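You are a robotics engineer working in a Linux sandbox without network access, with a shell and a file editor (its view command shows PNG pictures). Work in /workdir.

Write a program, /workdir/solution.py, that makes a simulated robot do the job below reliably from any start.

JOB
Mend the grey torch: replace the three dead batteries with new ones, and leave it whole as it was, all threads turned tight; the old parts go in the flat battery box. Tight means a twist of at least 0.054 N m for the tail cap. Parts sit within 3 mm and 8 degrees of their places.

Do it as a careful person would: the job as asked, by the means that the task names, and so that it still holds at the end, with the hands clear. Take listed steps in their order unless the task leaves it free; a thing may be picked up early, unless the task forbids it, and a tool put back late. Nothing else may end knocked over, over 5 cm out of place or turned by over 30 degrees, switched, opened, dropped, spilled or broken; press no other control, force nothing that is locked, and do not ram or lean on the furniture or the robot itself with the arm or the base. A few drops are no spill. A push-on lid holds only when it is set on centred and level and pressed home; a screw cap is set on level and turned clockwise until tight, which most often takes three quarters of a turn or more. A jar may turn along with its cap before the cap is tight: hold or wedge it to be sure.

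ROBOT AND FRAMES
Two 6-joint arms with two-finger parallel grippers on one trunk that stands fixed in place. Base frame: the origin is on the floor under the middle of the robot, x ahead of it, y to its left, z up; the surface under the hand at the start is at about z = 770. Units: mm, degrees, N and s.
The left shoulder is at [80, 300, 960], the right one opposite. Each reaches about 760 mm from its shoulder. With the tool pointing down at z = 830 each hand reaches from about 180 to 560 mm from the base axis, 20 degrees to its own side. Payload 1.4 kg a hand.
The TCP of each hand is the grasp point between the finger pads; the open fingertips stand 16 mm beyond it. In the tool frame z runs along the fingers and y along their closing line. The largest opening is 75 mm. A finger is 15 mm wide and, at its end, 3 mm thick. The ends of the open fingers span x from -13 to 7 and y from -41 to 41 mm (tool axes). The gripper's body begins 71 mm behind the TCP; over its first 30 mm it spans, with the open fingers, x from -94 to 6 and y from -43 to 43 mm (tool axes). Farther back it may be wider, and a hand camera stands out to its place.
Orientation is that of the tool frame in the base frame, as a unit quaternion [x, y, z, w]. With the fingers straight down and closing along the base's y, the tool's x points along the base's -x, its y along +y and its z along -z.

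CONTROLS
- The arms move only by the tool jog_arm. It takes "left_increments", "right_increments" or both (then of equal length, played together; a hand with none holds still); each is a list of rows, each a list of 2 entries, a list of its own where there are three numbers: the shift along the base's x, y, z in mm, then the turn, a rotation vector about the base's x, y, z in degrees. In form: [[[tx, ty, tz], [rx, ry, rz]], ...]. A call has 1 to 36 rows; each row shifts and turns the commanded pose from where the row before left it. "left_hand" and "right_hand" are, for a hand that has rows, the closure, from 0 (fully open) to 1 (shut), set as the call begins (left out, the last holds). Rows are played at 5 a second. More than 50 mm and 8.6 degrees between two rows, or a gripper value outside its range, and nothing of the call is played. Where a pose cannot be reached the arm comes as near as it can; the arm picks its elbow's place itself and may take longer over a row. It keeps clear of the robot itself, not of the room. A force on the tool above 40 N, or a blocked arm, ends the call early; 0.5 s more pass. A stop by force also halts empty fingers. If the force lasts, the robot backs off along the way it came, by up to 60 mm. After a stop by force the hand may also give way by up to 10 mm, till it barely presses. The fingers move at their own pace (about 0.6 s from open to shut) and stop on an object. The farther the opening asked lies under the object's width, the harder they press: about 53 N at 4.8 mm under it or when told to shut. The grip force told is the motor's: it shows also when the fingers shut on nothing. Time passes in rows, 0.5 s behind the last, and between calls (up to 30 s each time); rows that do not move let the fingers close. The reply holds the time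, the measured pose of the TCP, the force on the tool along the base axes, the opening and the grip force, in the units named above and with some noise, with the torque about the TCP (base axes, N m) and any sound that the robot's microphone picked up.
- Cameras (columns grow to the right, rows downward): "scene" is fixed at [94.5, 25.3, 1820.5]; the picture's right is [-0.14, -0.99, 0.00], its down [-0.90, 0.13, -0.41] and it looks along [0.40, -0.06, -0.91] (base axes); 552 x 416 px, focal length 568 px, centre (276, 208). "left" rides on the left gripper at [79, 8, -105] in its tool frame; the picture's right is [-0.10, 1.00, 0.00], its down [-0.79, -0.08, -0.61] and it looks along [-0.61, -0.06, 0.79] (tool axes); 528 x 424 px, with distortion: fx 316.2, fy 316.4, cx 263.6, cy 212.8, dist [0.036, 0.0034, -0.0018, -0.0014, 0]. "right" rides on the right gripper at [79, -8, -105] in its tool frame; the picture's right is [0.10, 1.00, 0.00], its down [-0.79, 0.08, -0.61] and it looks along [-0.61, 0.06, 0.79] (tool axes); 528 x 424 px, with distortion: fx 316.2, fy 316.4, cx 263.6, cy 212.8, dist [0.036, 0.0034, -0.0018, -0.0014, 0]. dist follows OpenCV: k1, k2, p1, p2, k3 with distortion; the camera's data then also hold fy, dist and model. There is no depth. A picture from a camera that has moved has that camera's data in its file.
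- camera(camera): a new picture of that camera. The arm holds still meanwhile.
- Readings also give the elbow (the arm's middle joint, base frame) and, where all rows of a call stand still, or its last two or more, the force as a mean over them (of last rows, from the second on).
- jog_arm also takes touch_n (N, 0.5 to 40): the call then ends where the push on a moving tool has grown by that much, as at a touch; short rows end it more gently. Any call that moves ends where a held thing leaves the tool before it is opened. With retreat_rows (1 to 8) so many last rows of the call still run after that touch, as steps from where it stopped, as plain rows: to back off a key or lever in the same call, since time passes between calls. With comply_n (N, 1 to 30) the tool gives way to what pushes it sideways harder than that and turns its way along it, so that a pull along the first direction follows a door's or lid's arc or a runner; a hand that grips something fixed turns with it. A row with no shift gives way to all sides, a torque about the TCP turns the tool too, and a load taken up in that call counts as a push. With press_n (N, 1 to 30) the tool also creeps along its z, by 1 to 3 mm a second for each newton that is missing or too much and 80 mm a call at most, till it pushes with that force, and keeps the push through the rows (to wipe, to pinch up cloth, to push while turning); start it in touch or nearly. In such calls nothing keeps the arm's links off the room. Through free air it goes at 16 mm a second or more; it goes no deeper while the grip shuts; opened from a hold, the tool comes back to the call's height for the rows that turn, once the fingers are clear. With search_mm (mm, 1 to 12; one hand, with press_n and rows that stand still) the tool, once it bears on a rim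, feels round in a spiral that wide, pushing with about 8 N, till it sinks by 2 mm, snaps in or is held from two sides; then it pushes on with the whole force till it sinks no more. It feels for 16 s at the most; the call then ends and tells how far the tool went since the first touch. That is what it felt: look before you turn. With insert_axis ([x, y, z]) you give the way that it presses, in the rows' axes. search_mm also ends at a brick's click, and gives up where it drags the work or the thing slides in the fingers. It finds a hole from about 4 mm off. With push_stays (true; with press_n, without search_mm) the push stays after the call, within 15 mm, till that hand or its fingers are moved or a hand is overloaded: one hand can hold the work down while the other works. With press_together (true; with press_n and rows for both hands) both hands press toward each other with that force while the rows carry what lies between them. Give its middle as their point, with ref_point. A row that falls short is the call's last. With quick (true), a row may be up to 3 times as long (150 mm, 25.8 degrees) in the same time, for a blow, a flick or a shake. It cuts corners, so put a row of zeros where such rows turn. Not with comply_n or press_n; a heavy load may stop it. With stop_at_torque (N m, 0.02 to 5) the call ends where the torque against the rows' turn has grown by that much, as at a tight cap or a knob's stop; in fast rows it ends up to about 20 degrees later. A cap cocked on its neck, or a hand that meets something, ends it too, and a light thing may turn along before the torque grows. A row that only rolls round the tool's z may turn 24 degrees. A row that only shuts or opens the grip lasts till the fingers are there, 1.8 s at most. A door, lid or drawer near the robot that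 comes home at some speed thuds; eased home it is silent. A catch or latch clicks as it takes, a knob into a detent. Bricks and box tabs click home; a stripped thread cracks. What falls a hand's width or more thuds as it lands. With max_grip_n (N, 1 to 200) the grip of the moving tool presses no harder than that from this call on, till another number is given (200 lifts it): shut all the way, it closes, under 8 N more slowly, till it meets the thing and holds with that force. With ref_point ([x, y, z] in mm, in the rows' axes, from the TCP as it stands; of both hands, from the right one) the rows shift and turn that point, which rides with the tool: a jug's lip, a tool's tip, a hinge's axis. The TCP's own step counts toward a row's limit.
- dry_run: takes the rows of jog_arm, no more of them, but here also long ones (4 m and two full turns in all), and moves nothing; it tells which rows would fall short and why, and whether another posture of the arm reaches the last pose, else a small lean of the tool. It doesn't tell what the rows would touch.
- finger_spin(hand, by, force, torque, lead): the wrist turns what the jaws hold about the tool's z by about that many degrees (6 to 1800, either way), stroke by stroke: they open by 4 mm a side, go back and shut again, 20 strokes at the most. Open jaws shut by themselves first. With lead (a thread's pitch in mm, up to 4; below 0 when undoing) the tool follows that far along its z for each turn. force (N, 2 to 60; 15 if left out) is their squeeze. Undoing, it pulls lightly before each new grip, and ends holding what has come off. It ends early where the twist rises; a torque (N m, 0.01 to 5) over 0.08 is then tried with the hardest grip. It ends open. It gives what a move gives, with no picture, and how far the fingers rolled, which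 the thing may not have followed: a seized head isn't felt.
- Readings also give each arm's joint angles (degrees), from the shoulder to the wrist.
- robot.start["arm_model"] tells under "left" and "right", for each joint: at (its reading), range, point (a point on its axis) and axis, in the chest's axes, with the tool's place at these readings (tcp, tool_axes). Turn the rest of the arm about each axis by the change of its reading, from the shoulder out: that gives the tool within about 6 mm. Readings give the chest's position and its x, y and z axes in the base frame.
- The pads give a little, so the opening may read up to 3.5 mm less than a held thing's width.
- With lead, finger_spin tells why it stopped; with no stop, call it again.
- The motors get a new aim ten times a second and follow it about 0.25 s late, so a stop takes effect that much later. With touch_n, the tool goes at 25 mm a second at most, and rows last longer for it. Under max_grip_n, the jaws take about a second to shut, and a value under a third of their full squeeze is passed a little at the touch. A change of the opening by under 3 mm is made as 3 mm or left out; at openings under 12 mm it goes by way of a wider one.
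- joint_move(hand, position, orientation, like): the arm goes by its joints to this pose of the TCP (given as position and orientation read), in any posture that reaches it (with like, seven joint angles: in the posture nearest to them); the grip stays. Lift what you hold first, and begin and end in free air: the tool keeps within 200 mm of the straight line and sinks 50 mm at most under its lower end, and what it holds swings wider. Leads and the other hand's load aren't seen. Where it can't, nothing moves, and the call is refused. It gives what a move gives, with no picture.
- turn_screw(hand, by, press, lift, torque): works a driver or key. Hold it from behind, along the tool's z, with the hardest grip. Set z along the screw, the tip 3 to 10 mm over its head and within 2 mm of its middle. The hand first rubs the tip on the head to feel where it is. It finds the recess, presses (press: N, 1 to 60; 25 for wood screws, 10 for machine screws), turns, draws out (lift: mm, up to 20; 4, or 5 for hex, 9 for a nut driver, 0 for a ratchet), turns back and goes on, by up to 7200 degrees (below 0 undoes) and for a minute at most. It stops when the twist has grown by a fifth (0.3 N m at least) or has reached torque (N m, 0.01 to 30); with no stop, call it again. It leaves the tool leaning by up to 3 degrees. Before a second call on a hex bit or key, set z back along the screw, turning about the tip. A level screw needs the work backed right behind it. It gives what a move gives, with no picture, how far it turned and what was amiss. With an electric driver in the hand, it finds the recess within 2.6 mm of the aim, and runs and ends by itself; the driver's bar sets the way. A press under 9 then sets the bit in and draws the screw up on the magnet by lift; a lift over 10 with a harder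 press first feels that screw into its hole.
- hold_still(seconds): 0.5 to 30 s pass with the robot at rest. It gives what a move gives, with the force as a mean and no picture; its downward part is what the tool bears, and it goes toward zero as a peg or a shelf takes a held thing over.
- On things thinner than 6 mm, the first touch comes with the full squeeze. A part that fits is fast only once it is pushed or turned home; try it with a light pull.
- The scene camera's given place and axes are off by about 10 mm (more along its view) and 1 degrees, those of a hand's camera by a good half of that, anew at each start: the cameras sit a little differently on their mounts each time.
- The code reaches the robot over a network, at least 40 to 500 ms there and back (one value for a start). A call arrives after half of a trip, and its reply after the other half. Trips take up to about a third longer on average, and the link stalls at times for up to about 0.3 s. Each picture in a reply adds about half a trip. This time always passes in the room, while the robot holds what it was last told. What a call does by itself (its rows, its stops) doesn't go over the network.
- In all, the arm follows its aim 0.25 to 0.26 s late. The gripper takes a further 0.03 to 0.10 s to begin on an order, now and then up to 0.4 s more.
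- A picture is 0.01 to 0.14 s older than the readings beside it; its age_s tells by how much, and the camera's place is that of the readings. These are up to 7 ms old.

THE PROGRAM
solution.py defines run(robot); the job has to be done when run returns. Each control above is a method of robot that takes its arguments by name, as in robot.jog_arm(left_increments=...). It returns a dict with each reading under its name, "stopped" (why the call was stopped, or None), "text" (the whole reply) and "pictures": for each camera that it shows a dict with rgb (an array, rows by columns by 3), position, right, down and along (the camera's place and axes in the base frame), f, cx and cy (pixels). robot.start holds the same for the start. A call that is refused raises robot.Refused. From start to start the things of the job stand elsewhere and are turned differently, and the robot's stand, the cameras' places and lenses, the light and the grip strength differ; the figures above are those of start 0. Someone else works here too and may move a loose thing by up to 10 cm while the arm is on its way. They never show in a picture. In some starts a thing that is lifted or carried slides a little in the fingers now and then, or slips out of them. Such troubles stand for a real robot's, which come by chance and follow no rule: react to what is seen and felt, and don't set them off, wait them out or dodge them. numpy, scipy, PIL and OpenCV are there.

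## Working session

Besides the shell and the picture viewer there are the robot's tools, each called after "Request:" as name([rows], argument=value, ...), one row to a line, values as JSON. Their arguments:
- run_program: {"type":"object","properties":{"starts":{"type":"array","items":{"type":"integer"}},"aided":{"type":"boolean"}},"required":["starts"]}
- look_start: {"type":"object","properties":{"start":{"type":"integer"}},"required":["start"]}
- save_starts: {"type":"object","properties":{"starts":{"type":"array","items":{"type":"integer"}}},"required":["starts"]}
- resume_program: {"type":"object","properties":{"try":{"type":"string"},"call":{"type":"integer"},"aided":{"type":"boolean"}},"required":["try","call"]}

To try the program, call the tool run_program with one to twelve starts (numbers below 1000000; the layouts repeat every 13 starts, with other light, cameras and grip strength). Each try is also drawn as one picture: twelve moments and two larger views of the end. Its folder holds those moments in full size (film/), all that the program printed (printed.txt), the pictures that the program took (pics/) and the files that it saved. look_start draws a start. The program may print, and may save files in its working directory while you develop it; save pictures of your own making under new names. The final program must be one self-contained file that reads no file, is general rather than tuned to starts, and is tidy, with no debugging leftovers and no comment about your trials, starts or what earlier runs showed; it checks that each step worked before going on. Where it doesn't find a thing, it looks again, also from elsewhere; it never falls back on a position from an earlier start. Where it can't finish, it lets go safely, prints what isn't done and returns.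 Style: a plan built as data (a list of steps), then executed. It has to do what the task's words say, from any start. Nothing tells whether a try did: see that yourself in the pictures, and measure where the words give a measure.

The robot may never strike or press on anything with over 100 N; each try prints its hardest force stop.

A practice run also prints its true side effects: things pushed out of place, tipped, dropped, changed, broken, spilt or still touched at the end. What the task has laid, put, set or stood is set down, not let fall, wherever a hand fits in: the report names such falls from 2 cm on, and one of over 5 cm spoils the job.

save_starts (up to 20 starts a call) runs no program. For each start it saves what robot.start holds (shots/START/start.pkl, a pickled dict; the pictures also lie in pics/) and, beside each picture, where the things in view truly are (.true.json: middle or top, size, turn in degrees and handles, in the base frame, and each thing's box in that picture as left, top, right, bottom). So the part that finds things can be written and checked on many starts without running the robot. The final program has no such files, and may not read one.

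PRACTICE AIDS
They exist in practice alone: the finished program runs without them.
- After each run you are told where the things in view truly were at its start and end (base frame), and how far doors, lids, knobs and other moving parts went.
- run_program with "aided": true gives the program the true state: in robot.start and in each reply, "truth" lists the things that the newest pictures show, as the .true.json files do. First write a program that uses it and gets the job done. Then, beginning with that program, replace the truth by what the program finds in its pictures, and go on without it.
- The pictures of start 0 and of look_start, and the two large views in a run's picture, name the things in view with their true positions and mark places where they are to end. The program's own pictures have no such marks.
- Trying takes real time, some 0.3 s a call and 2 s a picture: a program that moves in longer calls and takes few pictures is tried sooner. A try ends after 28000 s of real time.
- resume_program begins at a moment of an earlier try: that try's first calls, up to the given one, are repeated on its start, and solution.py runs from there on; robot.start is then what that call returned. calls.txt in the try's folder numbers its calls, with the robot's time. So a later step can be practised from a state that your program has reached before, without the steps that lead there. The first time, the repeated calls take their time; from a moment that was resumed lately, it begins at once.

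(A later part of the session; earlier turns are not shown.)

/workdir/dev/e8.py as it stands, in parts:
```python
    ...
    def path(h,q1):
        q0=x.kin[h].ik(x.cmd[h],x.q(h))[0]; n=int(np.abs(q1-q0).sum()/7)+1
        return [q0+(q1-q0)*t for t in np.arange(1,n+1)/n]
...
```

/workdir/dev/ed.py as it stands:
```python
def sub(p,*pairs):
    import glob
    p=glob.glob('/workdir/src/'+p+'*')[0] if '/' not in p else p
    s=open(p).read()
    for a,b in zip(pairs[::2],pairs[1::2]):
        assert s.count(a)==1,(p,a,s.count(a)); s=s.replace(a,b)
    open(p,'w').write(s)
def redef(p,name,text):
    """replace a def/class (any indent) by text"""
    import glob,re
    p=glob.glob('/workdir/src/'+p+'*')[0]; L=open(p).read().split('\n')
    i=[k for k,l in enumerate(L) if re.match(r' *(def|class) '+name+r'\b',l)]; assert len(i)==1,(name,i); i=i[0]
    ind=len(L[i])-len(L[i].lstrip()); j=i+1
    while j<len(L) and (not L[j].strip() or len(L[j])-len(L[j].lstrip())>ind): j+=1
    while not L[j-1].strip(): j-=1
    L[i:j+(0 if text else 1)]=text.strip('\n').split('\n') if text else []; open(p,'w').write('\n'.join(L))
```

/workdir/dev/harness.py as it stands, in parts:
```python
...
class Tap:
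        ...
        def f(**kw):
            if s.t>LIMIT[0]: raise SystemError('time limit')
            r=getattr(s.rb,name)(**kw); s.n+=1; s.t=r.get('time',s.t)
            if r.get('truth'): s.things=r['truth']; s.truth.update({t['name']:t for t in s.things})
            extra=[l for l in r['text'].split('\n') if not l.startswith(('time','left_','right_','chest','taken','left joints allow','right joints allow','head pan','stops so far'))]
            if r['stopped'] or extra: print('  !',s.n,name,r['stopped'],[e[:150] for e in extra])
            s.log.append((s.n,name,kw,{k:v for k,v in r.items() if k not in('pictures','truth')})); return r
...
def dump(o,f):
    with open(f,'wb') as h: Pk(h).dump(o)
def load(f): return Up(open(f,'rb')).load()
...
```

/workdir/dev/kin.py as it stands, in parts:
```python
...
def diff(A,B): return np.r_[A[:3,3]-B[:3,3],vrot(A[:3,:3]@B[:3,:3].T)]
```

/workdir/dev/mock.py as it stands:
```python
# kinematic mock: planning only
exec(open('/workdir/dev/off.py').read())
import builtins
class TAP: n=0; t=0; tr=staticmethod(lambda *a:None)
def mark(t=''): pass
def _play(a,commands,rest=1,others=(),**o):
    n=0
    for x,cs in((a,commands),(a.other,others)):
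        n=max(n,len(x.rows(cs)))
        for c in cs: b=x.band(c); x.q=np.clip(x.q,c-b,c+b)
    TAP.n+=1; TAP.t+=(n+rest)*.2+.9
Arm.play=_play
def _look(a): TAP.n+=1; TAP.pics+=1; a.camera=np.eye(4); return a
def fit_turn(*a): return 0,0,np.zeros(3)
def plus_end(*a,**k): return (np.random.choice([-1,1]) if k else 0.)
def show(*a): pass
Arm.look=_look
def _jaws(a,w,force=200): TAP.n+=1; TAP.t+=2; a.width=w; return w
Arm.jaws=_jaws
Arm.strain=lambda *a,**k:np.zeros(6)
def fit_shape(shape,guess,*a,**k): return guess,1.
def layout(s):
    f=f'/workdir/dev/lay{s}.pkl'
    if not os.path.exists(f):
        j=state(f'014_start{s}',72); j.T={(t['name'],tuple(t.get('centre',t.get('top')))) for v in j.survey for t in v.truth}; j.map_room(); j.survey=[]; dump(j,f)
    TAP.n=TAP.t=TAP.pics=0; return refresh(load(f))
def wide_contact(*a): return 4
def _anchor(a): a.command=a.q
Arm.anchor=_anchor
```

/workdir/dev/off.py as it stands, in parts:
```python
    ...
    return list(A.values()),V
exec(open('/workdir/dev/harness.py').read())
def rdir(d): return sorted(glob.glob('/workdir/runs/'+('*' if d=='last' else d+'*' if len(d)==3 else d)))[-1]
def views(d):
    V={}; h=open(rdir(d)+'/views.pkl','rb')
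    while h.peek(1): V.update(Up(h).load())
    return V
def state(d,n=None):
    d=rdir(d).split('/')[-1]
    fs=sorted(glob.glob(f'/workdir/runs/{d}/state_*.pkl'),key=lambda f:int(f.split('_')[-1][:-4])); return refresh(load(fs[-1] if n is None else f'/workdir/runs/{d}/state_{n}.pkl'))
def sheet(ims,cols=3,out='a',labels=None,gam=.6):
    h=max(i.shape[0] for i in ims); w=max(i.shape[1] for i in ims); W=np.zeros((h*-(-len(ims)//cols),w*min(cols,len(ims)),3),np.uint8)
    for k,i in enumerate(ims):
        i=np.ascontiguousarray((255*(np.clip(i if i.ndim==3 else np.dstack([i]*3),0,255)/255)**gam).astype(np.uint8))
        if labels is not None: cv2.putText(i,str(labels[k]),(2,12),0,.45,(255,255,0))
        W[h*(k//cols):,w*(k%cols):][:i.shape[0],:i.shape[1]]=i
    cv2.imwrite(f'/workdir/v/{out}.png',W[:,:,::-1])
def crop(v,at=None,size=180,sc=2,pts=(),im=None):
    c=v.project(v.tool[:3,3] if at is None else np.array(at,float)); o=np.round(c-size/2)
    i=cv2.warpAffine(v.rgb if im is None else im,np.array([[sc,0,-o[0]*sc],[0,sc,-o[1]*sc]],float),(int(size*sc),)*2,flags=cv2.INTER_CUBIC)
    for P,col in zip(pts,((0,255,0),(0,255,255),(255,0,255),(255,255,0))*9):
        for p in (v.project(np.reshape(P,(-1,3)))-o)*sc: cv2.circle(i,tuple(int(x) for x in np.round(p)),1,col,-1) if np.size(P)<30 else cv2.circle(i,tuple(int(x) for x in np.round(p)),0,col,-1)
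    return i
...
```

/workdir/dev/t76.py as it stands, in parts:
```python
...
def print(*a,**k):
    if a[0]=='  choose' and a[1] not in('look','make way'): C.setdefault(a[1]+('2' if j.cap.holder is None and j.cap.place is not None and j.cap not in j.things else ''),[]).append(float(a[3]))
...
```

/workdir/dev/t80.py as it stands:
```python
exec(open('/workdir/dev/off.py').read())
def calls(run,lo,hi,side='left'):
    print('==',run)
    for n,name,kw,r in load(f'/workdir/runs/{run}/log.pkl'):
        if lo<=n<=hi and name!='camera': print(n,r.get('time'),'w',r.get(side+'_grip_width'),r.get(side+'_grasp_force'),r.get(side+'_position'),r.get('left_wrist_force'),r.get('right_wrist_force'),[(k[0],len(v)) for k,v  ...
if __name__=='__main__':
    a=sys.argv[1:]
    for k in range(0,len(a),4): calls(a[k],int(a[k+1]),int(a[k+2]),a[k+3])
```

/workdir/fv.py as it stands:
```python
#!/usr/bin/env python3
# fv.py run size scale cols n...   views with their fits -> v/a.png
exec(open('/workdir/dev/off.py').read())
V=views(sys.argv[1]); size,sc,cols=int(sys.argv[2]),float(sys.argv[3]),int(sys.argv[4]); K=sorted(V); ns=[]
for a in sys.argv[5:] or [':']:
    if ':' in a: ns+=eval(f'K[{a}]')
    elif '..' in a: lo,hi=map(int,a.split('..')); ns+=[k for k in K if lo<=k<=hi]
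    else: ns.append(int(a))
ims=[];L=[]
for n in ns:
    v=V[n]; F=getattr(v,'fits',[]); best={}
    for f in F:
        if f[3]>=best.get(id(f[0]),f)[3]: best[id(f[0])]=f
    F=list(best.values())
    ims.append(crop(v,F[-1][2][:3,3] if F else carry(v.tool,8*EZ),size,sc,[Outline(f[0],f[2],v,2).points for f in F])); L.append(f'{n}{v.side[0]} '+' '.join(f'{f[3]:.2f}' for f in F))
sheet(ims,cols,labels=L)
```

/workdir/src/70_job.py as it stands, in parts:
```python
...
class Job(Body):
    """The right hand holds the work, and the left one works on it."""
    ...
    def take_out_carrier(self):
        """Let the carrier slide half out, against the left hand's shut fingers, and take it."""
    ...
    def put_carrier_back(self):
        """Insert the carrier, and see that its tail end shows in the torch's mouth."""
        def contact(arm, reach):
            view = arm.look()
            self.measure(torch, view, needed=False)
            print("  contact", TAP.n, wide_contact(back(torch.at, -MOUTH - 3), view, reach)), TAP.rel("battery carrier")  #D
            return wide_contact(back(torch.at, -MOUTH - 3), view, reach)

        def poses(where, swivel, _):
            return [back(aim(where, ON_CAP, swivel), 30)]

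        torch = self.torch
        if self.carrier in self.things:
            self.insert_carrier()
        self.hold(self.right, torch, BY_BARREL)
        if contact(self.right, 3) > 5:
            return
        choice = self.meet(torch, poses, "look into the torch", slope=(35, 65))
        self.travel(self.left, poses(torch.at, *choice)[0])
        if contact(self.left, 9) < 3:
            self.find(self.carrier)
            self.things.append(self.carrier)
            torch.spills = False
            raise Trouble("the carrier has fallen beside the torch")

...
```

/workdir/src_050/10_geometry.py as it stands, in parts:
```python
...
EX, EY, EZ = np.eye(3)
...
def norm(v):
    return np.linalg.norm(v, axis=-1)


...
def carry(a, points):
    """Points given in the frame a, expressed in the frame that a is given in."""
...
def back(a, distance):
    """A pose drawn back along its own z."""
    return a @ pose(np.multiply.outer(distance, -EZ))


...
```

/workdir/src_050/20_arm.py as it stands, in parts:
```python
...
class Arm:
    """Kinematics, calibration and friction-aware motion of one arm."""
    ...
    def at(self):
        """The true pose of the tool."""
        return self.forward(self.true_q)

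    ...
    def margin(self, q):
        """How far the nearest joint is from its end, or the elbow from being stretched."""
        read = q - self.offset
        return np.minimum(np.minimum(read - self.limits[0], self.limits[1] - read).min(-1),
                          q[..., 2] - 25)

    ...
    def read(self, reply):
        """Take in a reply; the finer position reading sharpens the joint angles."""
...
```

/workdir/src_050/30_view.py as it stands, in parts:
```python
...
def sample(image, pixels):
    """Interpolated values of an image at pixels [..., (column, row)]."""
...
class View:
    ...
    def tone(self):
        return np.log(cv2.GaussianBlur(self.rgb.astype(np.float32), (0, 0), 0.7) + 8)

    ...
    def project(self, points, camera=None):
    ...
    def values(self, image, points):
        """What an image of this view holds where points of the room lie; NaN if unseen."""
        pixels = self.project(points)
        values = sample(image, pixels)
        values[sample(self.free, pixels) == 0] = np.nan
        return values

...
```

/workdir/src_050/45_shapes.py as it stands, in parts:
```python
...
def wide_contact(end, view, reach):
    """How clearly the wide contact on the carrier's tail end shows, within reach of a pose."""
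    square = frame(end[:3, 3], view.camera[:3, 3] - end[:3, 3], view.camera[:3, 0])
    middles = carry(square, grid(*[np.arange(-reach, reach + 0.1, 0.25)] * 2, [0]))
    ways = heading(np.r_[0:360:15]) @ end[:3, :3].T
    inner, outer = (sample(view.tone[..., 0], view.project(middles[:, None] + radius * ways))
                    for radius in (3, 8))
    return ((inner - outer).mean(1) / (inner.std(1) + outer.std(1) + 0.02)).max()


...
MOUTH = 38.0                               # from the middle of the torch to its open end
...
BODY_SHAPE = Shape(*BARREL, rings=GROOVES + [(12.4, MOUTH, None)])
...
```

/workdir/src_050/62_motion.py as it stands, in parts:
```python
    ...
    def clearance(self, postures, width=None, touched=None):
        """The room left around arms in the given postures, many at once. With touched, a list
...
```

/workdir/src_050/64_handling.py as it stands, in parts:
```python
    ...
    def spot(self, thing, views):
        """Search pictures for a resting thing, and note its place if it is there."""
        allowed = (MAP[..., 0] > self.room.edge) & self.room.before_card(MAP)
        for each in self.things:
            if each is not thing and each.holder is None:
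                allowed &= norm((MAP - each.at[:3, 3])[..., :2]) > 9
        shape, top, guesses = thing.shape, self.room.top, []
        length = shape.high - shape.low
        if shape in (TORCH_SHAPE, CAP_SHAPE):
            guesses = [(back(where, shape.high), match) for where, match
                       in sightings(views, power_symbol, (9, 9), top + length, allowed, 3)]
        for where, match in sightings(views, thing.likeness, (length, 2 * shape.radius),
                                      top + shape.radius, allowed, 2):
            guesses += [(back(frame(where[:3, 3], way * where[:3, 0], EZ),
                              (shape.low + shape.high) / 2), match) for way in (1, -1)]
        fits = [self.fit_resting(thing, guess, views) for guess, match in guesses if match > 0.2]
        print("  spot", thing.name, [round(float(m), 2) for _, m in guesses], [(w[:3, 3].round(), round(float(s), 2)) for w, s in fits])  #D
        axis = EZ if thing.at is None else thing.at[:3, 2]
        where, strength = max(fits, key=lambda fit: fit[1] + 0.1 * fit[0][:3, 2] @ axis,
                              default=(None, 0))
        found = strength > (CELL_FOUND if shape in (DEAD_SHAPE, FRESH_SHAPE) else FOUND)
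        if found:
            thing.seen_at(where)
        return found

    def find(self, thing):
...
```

View /workdir/v/a.png

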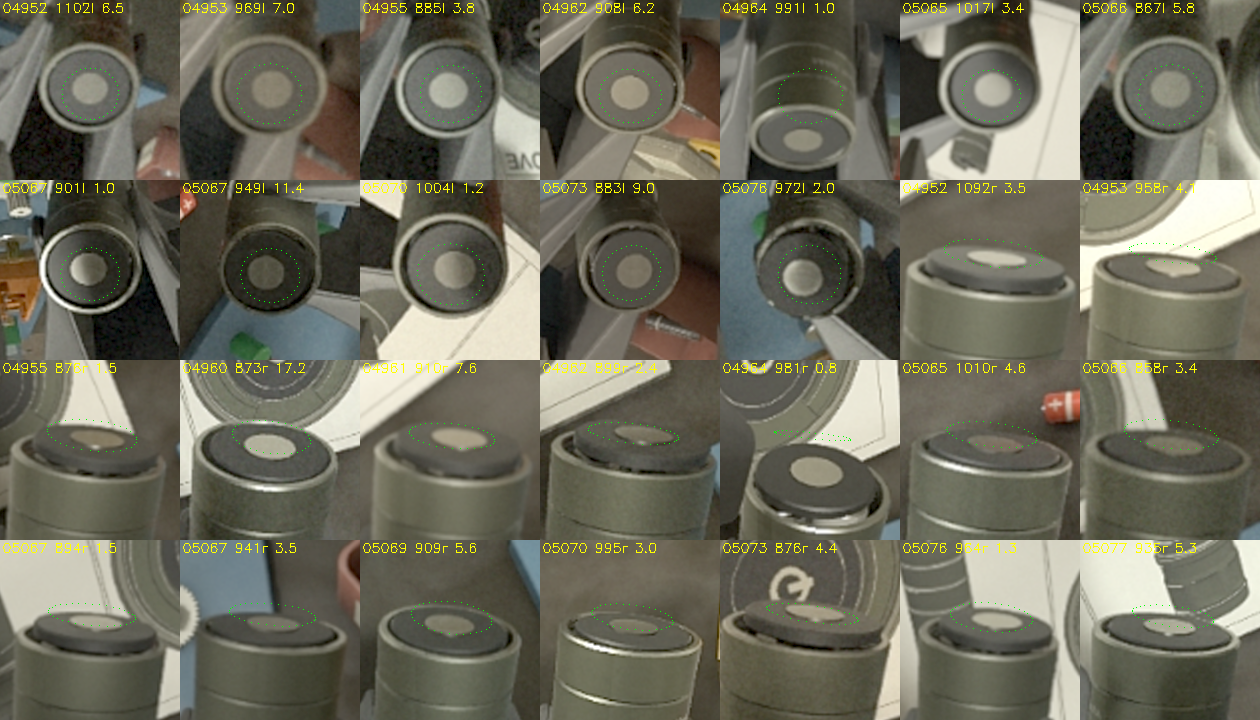

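```bash
cd /workdir; python3 - <<'EOF'
import sys; sys.path.insert(0,'/workdir/dev')
from ed import *
sub('45','''for radius in (3, 8))
    return ((inner - outer).mean(1) / (inner.std(1) + outer.std(1) + 0.02)).max()''','''for radius in (3.7, 6.3))
    return np.percentile(inner - outer, 20, axis=1).max()''')
EOF
cat > dev/t92.py <<'EOF'
exec(open('/workdir/dev/off.py').read())
pos=load('dev/contact.pkl')
if not os.path.exists('dev/contact_neg.pkl'):
    out=[]
    for d in ['runs/047_start44']+sorted(glob.glob('runs/050_start*')):
        V=views(d.split('/')[1])
        for n,v in V.items():
            F=[f for f in getattr(v,'fits',[]) if f[0] is BODY_SHAPE]
            if F and ('insert_carrier/meet/check_grip' in v.tag or 'insert_carrier/close_in' in v.tag or '44' in d[-2:] and 'start_thread' in v.tag):
                out.append((d[5:8]+d[-2:],n,v,max(F,key=lambda f:f[3])[2],0))
        del V
    dump(out,'dev/contact_neg.pkl')
neg=load('dev/contact_neg.pkl')
for name,S in (('pos',pos),('neg',neg)):
    for side in 'left','right':
        print(name,side,np.sort([wide_contact(back(T,-MOUTH-3),v,9 if v.side=='left' else 4) for r,n,v,T,_ in S if v.side==side]))
ims=[];L=[]
for r,n,v,T,_ in sorted(neg,key=lambda o:-wide_contact(back(o[3],-MOUTH-3),o[2],9 if o[2].side=='left' else 4))[:21]:
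    ims.append(crop(v,carry(T,MOUTH*EZ),90,2)); L.append(f'{r} {n}{v.side[0]} %.2f'%wide_contact(back(T,-MOUTH-3),v,9 if v.side=='left' else 4))
sheet(ims,7,labels=L)
EOF
python3 dev/t92.py
```

```text
pos left [0.18 0.46 0.5  0.54 0.55 0.56 0.57 0.7  0.71 0.82 0.86 0.93]
pos right [0.02 0.24 0.26 0.3  0.3  0.31 0.34 0.38 0.38 0.42 0.43 0.45 0.5  0.5  0.58 0.81]
neg left [0.05 0.05 0.06 0.06 0.07 0.08 0.08 0.08 0.1  0.12 0.13 0.14 0.17 0.17 0.18 0.19 0.2  0.2  0.27 0.29 0.34 0.44 0.51]
neg right [0.16 0.17 0.21 0.21 0.22 0.23 0.27 0.28 0.29 0.31 0.37 0.59]
```

View /workdir/v/a.png

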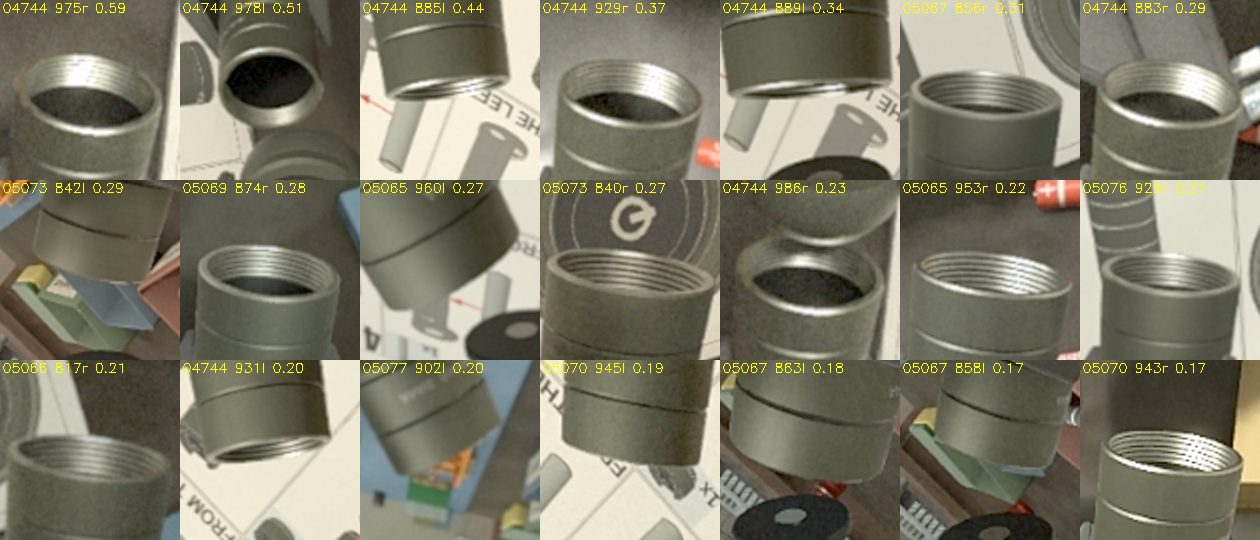

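```bash
cd /workdir; python3 - <<'EOF'
import sys; sys.path.insert(0,'/workdir/dev')
from ed import *
sub('45','''    inner, outer = (sample(view.tone[..., 0], view.project(middles[:, None] + radius * ways))
                    for radius in (3.7, 6.3))
    return np.percentile(inner - outer, 20, axis=1).max()''','''    rings = [sample(view.tone[..., 0], view.project(middles[:, None] + radius * ways))
             for radius in (8.5, 6.3, 3.7, 1.5)]
    outside, rim, inside = np.diff(rings, axis=0)
    return np.percentile(rim - np.abs(outside) - np.abs(inside), 25, axis=1).max()''')
EOF
python3 dev/t92.py; grep -h "spot carrier" runs/04[4-9]_*/log.txt runs/050_*/log.txt | sed 's/array//g; s/  */ /g' | awk '{print}' | python3 -c "
import sys,re
for l in sys.stdin:
    m=re.findall(r'\]\), ([-0-9.]+)\)',l); g=re.findall(r'\[([-0-9., ]*)\]',l)[0]
    if m and max(map(float,m))>.25: print(g,max(map(float,m)))
"
```

```text
pos left [-0.09  0.42  0.42  0.46  0.48  0.51  0.51  0.52  0.58  0.63  0.68  0.74]
pos right [-0.09 -0.01  0.05  0.05  0.05  0.13  0.13  0.15  0.15  0.15  0.19  0.19  0.29  0.4   0.47  0.61]
neg left [-0.2  -0.19 -0.08 -0.06 -0.05 -0.05 -0.05 -0.04 -0.03 -0.03 -0.02 -0.02 -0.02 -0.02 -0.02 -0.01 -0.01 -0.01 -0.01 -0.   -0.   -0.   -0.  ]
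neg right [-0.14 -0.11 -0.09 -0.08 -0.07 -0.06 -0.04 -0.04 -0.01 -0.01 -0.01  0.01]
0.43, 0.43, 0.36, 0.36 0.4
0.41, 0.41, 0.36, 0.36 0.26
0.39, 0.39, 0.38, 0.38 0.26
0.46, 0.46, 0.36, 0.36 0.26
0.26, 0.26, 0.19, 0.19 0.28
0.49, 0.49, 0.43, 0.43 0.26
0.53, 0.53, 0.39, 0.39 0.35
0.6, 0.6, 0.46, 0.46 0.38
0.35, 0.35, 0.35, 0.35 0.28
0.56, 0.56, 0.55, 0.55 0.4
0.62, 0.62, 0.48, 0.48 0.39
0.44, 0.44, 0.4, 0.4 0.51
0.48, 0.48, 0.37, 0.37 0.41
0.61, 0.61, 0.55, 0.55 0.28
0.27, 0.27, 0.26, 0.26 0.27
0.35, 0.35, 0.35, 0.35 0.36
0.32, 0.32, 0.29, 0.29 0.26
0.48, 0.48, 0.48, 0.48 0.44
0.52, 0.52, 0.44, 0.44 0.46
0.48, 0.48, 0.44, 0.44 0.47
0.52, 0.52, 0.49, 0.49 0.3
0.54, 0.54, 0.53, 0.53 0.31
```

```bash
cd /workdir; python3 - <<'EOF'
import sys; sys.path.insert(0,'/workdir/dev')
from ed import *
sub('70','contact(self.right, 3) > 5','contact(self.right, 4) > 0.12','contact(self.left, 9) < 3','contact(self.left, 12) < 0.12')
sub('64','''        axis = EZ if thing.at is None else thing.at[:3, 2]
        where, strength = max(fits, key=lambda fit: fit[1] + 0.1 * fit[0][:3, 2] @ axis,
                              default=(None, 0))
''','''        axis = EZ
        if thing.at is not None:               # it has most likely not gone far, nor turned round
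            axis = thing.at[:3, 2]
            fits = [(where, strength - norm((where - thing.at)[:2, 3]) / 3000)
                    for where, strength in fits]
        where, strength = max(fits, key=lambda fit: fit[1] + 0.1 * fit[0][:3, 2] @ axis,
                              default=(None, 0))
''')
EOF
sed -i 's/9 if v.side/12 if v.side/' dev/t92.py; python3 dev/t92.py | grep left
grep -B14 -A12 -m1 "TROUBLE 222" runs/050_start71/log.txt | cut -c1-330; python3 dev/t80.py 050_start71 216 228 right | cut -c1-200
```

```text
pos left [-0.    0.42  0.42  0.46  0.48  0.51  0.51  0.52  0.58  0.63  0.68  0.74]
neg left [-0.09 -0.06 -0.05 -0.05 -0.03 -0.03 -0.03 -0.02 -0.02 -0.02 -0.02 -0.02 -0.02 -0.01 -0.01 -0.01 -0.01 -0.01 -0.   -0.   -0.   -0.   -0.  ]
  grip 189 tail cap 28.3
  pull 191 5 1.6 28.3
  pull 192 9 4.3 28.3
  measure 196 l torch [ 0.1 -0.1 -0.1  0.2  0.2 -0.1] 0.64
  grip 202 tail cap 28.2
  pull 204 5 12.0 28.2
== mark 207 t=437 unscrew the tail cap 11:38 320 MB
  choose set down the tail cap [338.   420.   -10.18   3.81 -71.94   0.8 ] -1.89
  measure 209 l tail cap [ 0.9 -0.3 -0.1  2.   0.4 -0. ] 0.5
  measure 220 l tail cap [ 0.8 -4.7  0.3  0.1  0.  -0. ] 0.72
== mark 220 t=456 set the tail cap aside 11:39 320 MB
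  choose take out the carrier [320.4   64.28 916.46  13.64   4.86  83.08 -49.67   0.08] 2.94
  ! 221 jog_arm None ["right hand out of reach, approached as far as the arm can: row 36 (row 36: the arm can't take that pose from this posture; short by 1.0 mm and 6.0 deg"]
take out the carrier: the right hand fell short
  TROUBLE 222 ['carry_out', 'take_out_carrier', 'meet', 'travel', 'follow']
  choose take out the carrier [328.3   39.51 981.74   7.64   5.01  85.78 -53.27   0.63] 3.2
    way [30. 60. 21. 80. 23. 21.] [  36.   13.  151.  -68.   38. -100.] [77. 75. 74. 72. 71. 70. 69. 68. 68. 68. 68. 69. 70. 72. 70. 61. 53. 45. 38. 32. 27. 23. 20. 18. 17. 17. 18. 21. 25. 31. 37. 45. 54. 65. 77. 90. 90. 79. 67.]
take out the carrier: the right hand finds no free way
  TROUBLE 226 ['carry_out', 'take_out_carrier', 'meet', 'travel']
  choose take out the carrier [323.58 129.98 965.56  16.78   3.09  85.06 -51.28   0.99] 2.97
    way [30. 60. 21. 79. 23. 21.] [  46.   27.  133.  -62.   38. -100.] [76. 74. 72. 70. 69. 68. 67. 66. 67. 67. 69. 70. 73. 66. 57. 48. 40. 32. 26. 21. 17. 14. 12. 11. 12. 14. 17. 21. 27. 34. 42. 52. 62. 74. 87. 88.]
take out the carrier: the right hand finds no free way
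  TROUBLE 230 ['carry_out', 'take_out_carrier', 'meet', 'travel']
  choose take out the carrier [313.44 104.53 932.41  17.36   3.98  83.71 -42.81   0.81] 2.74
    way [30. 60. 21. 80. 23. 21.] [  44.   30.  139.  -69.   36. -103.] [76. 72. 68. 65. 62. 60. 57. 56. 55. 55. 55. 56. 58. 57. 47. 37. 28. 21. 14.  8.  3. -0. -3. -4. -4. -3. -0.  4.  9. 15. 23. 32. 42. 54. 66. 80. 69.]
take out the carrier: the right hand finds no free way
  TROUBLE 234 ['carry_out', 'take_out_carrier', 'meet', 'travel']
== 050_start71
216 450.5 w 28.1 45.5 [345.2, 72.7, 861.1] [0.0, 1.2, 1.8] [0.1, 0.7, -1.1] [('l', 2)] 200 
217 452.4 w 28.1 45.2 [345.2, 72.7, 861.1] [-0.2, -1.2, 0.8] [1.7, 0.1, -1.7] [('l', 6)]  
218 453.6 w 28.1 45.3 [345.2, 72.7, 861.1] [-1.0, -0.2, 1.0] [0.7, 0.7, -0.9] [('l', 2)] 200 
219 456.2 w 28.1 46.0 [345.2, 72.7, 861.2] [0.3, -1.3, -2.7] [0.5, -0.3, -2.1] [('l', 9)]  
221 468.2 w 28.1 45.7 [399.8, 80.9, 1084.9] [0.7, 0.9, -2.2] [-4.2, -3.0, -1.2] [('r', 36)]  
222 469.3 w 28.1 46.0 [400.8, 79.2, 1073.1] [1.3, 0.4, -2.6] [0.7, -1.0, -1.6] []  
223 470.3 w 28.1 45.6 [403.9, 81.0, 1065.0] [0.6, 0.1, -0.6] [2.2, 1.8, -3.0] []  
224 471.3 w 28.1 45.6 [403.7, 80.5, 1074.1] [0.2, -0.6, -1.3] [-3.2, -2.1, -0.8] []  
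225 472.7 w 28.1 45.8 [403.3, 80.1, 1073.1] [-0.1, 0.0, -0.8] [-3.8, -2.5, -2.7] [('l', 3), ('r', 3)]  
226 474.1 w 28.1 45.7 [403.1, 80.1, 1073.0] [0.0, 0.6, -0.1] [-4.1, -2.4, -3.2] [('l', 2)] 200 
227 486.4 w 28.1 46.1 [403.2, 80.1, 1072.1] [-0.7, -0.1, -0.6] [-5.3, -1.3, -3.1] []  
228 487.3 w 28.1 46.1 [403.2, 80.4, 1072.1] [-0.7, -0.5, 0.5] [-1.9, -1.5, -0.2] []  
```

```bash
cd /workdir; python3 - <<'EOF'
import sys; sys.path.insert(0,'/workdir/dev')
from ed import *
redef('62','is_free','''
        def keeps(values, ample, way):
            """Whether values are ample, or grow along the way from either end."""
            needed = np.minimum(values[0] + way, values[-1] + way[-1] - way)
            return (values + 2 > np.minimum(needed, ample)).all()

        def is_free(path, ample):
            path = np.linspace(path[:-1], path[1:], 3, axis=1).reshape(-1, 6)
            room = self.clearance({arm: path, arm.other: arm.other.true_q})
            way = np.r_[0, np.cumsum(norm(np.diff(path, axis=0)))]
            return (keeps(room, ample, 0.7 * way) and keeps(arm.margin(path), 3, 0.05 * way)
                    and np.diff(way).max() < 15)
''')
EOF
cat > dev/t93.py <<'EOF'
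exec(open('/workdir/dev/mock.py').read())
for n in 220,250:
    j=state('050_start71',n); t=time.time()
    _f=Arm.follow
    def fo(a,p,rest=1): print(a.side,len(p),a.margin(np.array(p)).round()); return _f(a,p,rest)
    Arm.follow=fo
    Job.close_in=lambda *a:1/0
    try: j.take_out_carrier()
    except ZeroDivisionError: print('ok',time.time()-t)
    Arm.follow=_f
EOF
python3 dev/t93.py | cut -c1-250; grep -A60 "mark.*set the tail cap aside" runs/050_start72/log.txt | cut -c1-170
```

```text
  choose take out the carrier [320.4   64.28 916.46  13.64   4.86  83.08 -49.67   0.08] 2.94
right 57 [24. 24. 24. 24. 28. 32. 36. 40. 43. 45. 47. 48. 50. 51. 49. 46. 42. 38. 34. 29. 24. 18. 13.  9.  6.  6.  5.  4.  3.  4.  6. 11. 20. 32. 48. 58. 45. 33. 25. 20. 17. 14. 13. 12. 10. 10. 10. 10.  9.
  8.  6.  6.  8.  9. 11. 11. 10.]
== mark 190 t=385 set the tail cap aside 11:35 325 MB
  choose take out the carrier [268.35 140.   927.35  17.38   5.39  78.94 -23.55   0.99] 2.6
  measure 197 r torch [-0.9 -0.6 -1.   0.9 -1.  -5.5] 0.75
  measure 200 l torch [-0.1 -0.5 -0.3 -0.4  0.7  1.8] 0.61
  measure 203 l torch [-0.3  1.3 -0.7  0.2 -0.1 -1.7] 0.59
  measure 206 l torch [-0.6 -0.4  0.1 -0.   0.1 -0. ] 0.62
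  tilt 208 [-0.85 -1.85 -0.12  1.13  0.55 -0.08]
  tilt 209 [ 1.33 -3.48  1.57  0.7  -0.14 -0.54]
  tilt 211 [ 1.13 -4.65 -0.04  1.15 -0.31 -0.69]
  tilt 213 [-4.21 -4.    3.49  0.11 -1.01 -0.66]
  tilt 215 [-4.   -5.01  1.56  0.28 -0.89 -0.78]
  tilt 217 [-1.18 -7.43  1.99  0.8  -0.12 -0.84]
  measure 220 l torch [ 1.5 -0.2  0.4 -0.1 -0.   0.5] 0.57
  grip 224 carrier 22.0
  drawn 225 [ 1.2 -2.6 38.2]
  measure 226 l carrier [  1.8   1.6  -0.2 -28.4 -10.6  -2.6] 0.29 turn -30+-9 err -1
== mark 226 t=448 take out the carrier 11:37 325 MB
  choose set down the torch [288.64 106.28  -6.19  -5.94  -0.01   0.92] 0.57
  choose make way [281.04 275.89 850.   -24.36] 1.84
  measure 229 r torch [-0.6  1.   0.  -0.2 -1.7  0.7] 0.88
  measure 245 r torch [-0.8 -1.  -0.9  0.1  0.7 -0.4] 0.76
  choose hand over the carrier [418.73  18.99 893.66  24.22  38.35 -81.32  45.25   0.09] 3.2
  measure 250 l carrier [-0.4 -0.4  0.7 -4.4 -2.8 -1.6] 0.29 turn -5+-4 err 7
  measure 253 r carrier [1.5 0.4 1.7 0.9 1.1 2.3] 0.42 turn 2+-4 err 0
  measure 255 r carrier [-0.  -1.3 -0.8  3.2  2.3 -5. ] 0.4 turn 0+-3 err 1
  measure 261 r carrier [-7.   3.8 -3.2 -1.9 -0.7 -1.5] 0.23 turn -2+-2 err 4
  unsettled 271 [ 1.21 -1.84  0.72  0.18  0.37  0.27]
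  grip 56.5
pull out dead cell 1: the right hand got no proper hold of the carrier
  TROUBLE 274 ['carry_out', 'pull_cell', 'present_slot', 'hold', 'hand_over', 'grip']
  choose hand over the carrier [330.17  55.76 956.48  25.5   31.01 -74.02  46.26   0.12] 4.29
  measure 283 l carrier [11.2 -0.7  7.  -6.4 -4.8  3.7] 0.29 turn -5+-6 err 29
  measure 286 r carrier [-7.7  2.3 -4.2  9.4  4.6  6.9] 0.18 turn 12+-10 err 13
  measure 289 r carrier [1.  2.6 0.9 1.4 0.4 2.5] 0.22 turn 2+-4 err 4
  measure 292 r carrier [-0.5  0.5 -0.7  0.9  1.2 -2.3] 0.14 turn 0+-3 err 9
pull out dead cell 1: the carrier is not where it should be
  TROUBLE 292 ['carry_out', 'pull_cell', 'present_slot', 'hold', 'hand_over', 'close_in', 'measure']
  choose hand over the carrier [392.07  90.14 865.16  31.3   43.39 -67.38  58.35   0.44] 1.32
  measure 301 l carrier [ 7.9 -2.8  1.5  3.2  4.1  2.3] 0.21 turn 5+-5 err 4
  measure 304 r carrier [-8.3  1.1 -1.6 -2.  -1.7 -4.5] 0.2 turn -5+-3 err 12
  measure 307 r carrier [-0.8  0.4 -1.2  1.   1.7 -1.9] 0.21 turn 0+-5 err 13
  measure 309 r carrier [ 0.7  1.  -0.3  1.5 -0.7  6.3] 0.16 turn 5+-9 err 10
  grip 56.5
pull out dead cell 1: the right hand got no proper hold of the carrier
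  TROUBLE 318 ['carry_out', 'pull_cell', 'present_slot', 'hold', 'hand_over', 'grip']
  choose hand over the carrier [340.67  73.14 976.89  33.52  61.52 -86.59  49.81   0.2 ] 2.53
  measure 327 l carrier [ 9.1 -2.3 14.6  1.3 -0.2  7.8] 0.17 turn 8+-12 err 2
  measure 330 r carrier [ -4.5  -4.4 -13.3   7.4   7.   17.3] 0.05 turn 20+-6 err -20
pull out dead cell 1: the carrier is not where it should be
  TROUBLE 330 ['carry_out', 'pull_cell', 'present_slot', 'hold', 'hand_over', 'close_in', 'measure']
  choose hand over the carrier [371.42  36.67 922.99  35.08  55.95 -86.27  51.29   0.4 ] 1.97
  measure 337 l carrier [ 2.1  1.4 -1.4  1.7  2.6  1.2] 0.23 turn 2+-15 err -2
  measure 340 r carrier [-0.1 -2.6  2.1  9.   5.7 17.1] 0.19 turn 20+-9 err -24
  measure 342 r carrier [ 1.1 -0.8  0.4  4.1  2.4  5.7] 0.17 turn 8+-7 err -30
  measure 348 r carrier [-7.  -1.2 -8.7 -2.3 -1.8  2. ] 0.08 turn 0+-11 err -31
pull out dead cell 1: the carrier is not where it should be
  TROUBLE 348 ['carry_out', 'pull_cell', 'present_slot', 'hold', 'hand_over', 'close_in', 'measure']
  choose hand over the carrier [362.48  81.42 887.91  26.66  42.56 -87.8   71.84   0.25] 2.69
  measure 358 l carrier [ -2.1   2.7  -1.5  -9.3  -5.  -10.7] 0.15 turn -15+-6 err -17
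  measure 361 r carrier [-4.2  3.1  0.1  2.7  1.5  7.7] 0.07 turn 8+-14 err -38
pull out dead cell 1: the carrier is not where it should beTraceback (most recent call last):
  File "/workdir/dev/t93.py", line 8, in <module>
    try: j.take_out_carrier()
         ~~~~~~~~~~~~~~~~~~^^
  File "<string>", line 2057, in take_out_carrier
  File "<string>", line 1800, in meet
  File "<string>", line 1766, in check_grip
  File "<string>", line 13, in _look
AttributeError: type object 'TAP' has no attribute 'pics'
```

```bash
cd /workdir; sed -i 's/^for n in 220/TAP.pics=0\nfor n in 220/' dev/t93.py; python3 dev/t93.py | cut -c1-150 | tail -4; ./fv.py 050_start72 200 1.6 4 223 226 250 253 255 261 283 286 301 304 307 309
```

```text
  measure 2 r torch [-1.6 -0.4 -1.7 -0.2  0.5  1.2] 1.0
ok 4.12441349029541
  choose take out the carrier [329.3  135.82 914.7   19.78   5.63  84.12 -41.42   0.99] 2.46
    way [30. 60. 24. 79. 23. 21.] [  45.   39.  129.  -69.   34. -104.] [ 57.  53.  49.  46.  43.  41.  40.  39.  39.  40.  41.  42.  44.  39.  27.  1Traceback (most recent call last):
  File "/workdir/dev/t93.py", line 9, in <module>
    try: j.take_out_carrier()
         ~~~~~~~~~~~~~~~~~~^^
  File "<string>", line 2057, in take_out_carrier
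  File "<string>", line 1798, in meet
  File "<string>", line 1480, in travel
Trouble: the right hand finds no free way
```

View /workdir/v/a.png

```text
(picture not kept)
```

```bash
cd /workdir; grep -n "def fit_shape" -A42 src/45_shapes.py; cat > dev/t94.py <<'EOF'
exec(open('/workdir/dev/off.py').read())
ims=[];L=[]
for d in sorted(glob.glob('runs/050_start*')):
    V=views(d.split('/')[1])
    ns=[n for n,v in V.items() if v.tag.endswith('take_out_carrier') or v.tag.endswith('take_out_carrier/check_grip')][-2:]
    for n in ns: ims.append(crop(V[n],carry(V[n].tool,8*EZ),160,1.3)); L.append(d[-2:]+f' {n}')
sheet(ims,6,labels=L)
EOF
python3 dev/t94.py
```

```text
152:def fit_shape(shape, guess, spread, views, about=None):
153-    """The pose near guess at which the shape's outline suits the views best.
154-
155-    spread tells how far off the guess may be, along and about the axes of a pose. Returns
156-    the pose and by how much the edges there stand out."""
157-    def rate(steps):
158-        columns = np.float32(4 * (steps @ slopes + reach))
159-        rows = np.broadcast_to(np.arange(len(table), dtype=np.float32), columns.shape).copy()
160-        edges = cv2.remap(table, columns, rows, cv2.INTER_LINEAR).sum(1)
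161-        return edges - 0.5 * norm(steps + total) ** 2
162-
163-    spread, random = np.array(spread, float), np.random.default_rng(0)
164-    about = pose(guess[:3, 3]) if about is None else about
165-    where, total = guess, np.zeros(6)
166-    for reach, count, blurs in (48, 15000, (2.5, 1.6, 1)), (16, 0, (1.5, 1, 0.6, 0.3)):
167-        outlines = [Outline(shape, where, view, reach) for view in views]
168-        scores = np.vstack([outline.scores for outline in outlines])
169-        if len(scores) < 6:
170-            return guess, 0.0
171-        scores -= scores.mean(1, keepdims=True)
172-        slopes = np.hstack([outline.slopes(about) for outline in outlines]) * spread[:, None]
173-        steps = np.vstack([np.zeros((100, 6)), random.normal(size=(count, 6))])
174-        for blur in blurs:
175-            table = np.float32(gaussian_filter1d(scores, 4 * blur))
176-            scatter = inv(slopes @ slopes.T / len(table) / (0.5 * blur) ** 2 + 5 / blur * np.eye(6))
177-            for _ in range(3):
178-                best = steps[np.argsort(-rate(steps))[:100]]
179-                tries = random.multivariate_normal(np.zeros(6), scatter, (20, 100)) + best
180-                steps = np.vstack([best, *tries])
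181-        step = steps[np.argsort(-rate(steps))[:1 if count else 20]].mean(0)
182-        strength = rate(step[None])[0] / len(table)
183-        change = about @ moved(np.eye(4), step * spread) @ inv(about)
184-        where, about, total = change @ where, change @ about, total + step
185-    return where, strength
186-
187-
188-def plus_end(cell, view, in_slot=False):
189-    """Above 0 if the ring that is printed near a cell's plus end lies up the pose's z axis.
190-    A cell in a slot is looked at more on its bare side, where the x axis points."""
191-    facing = azimuth(carry(inv(cell), view.camera[:3, 3])) * (0.7 if in_slot else 1)
192-    heights = np.outer([1, -1], np.arange(8, 15.5, 0.5))[..., None] + [-2.5, 0, 2.5]
193-    skin = 5.2 * heading(facing + np.arange(-36, 37, 6)) + heights[..., None, None] * EZ
194-    green = sample(view.tone[..., 1], view.project(carry(cell, skin)))
```

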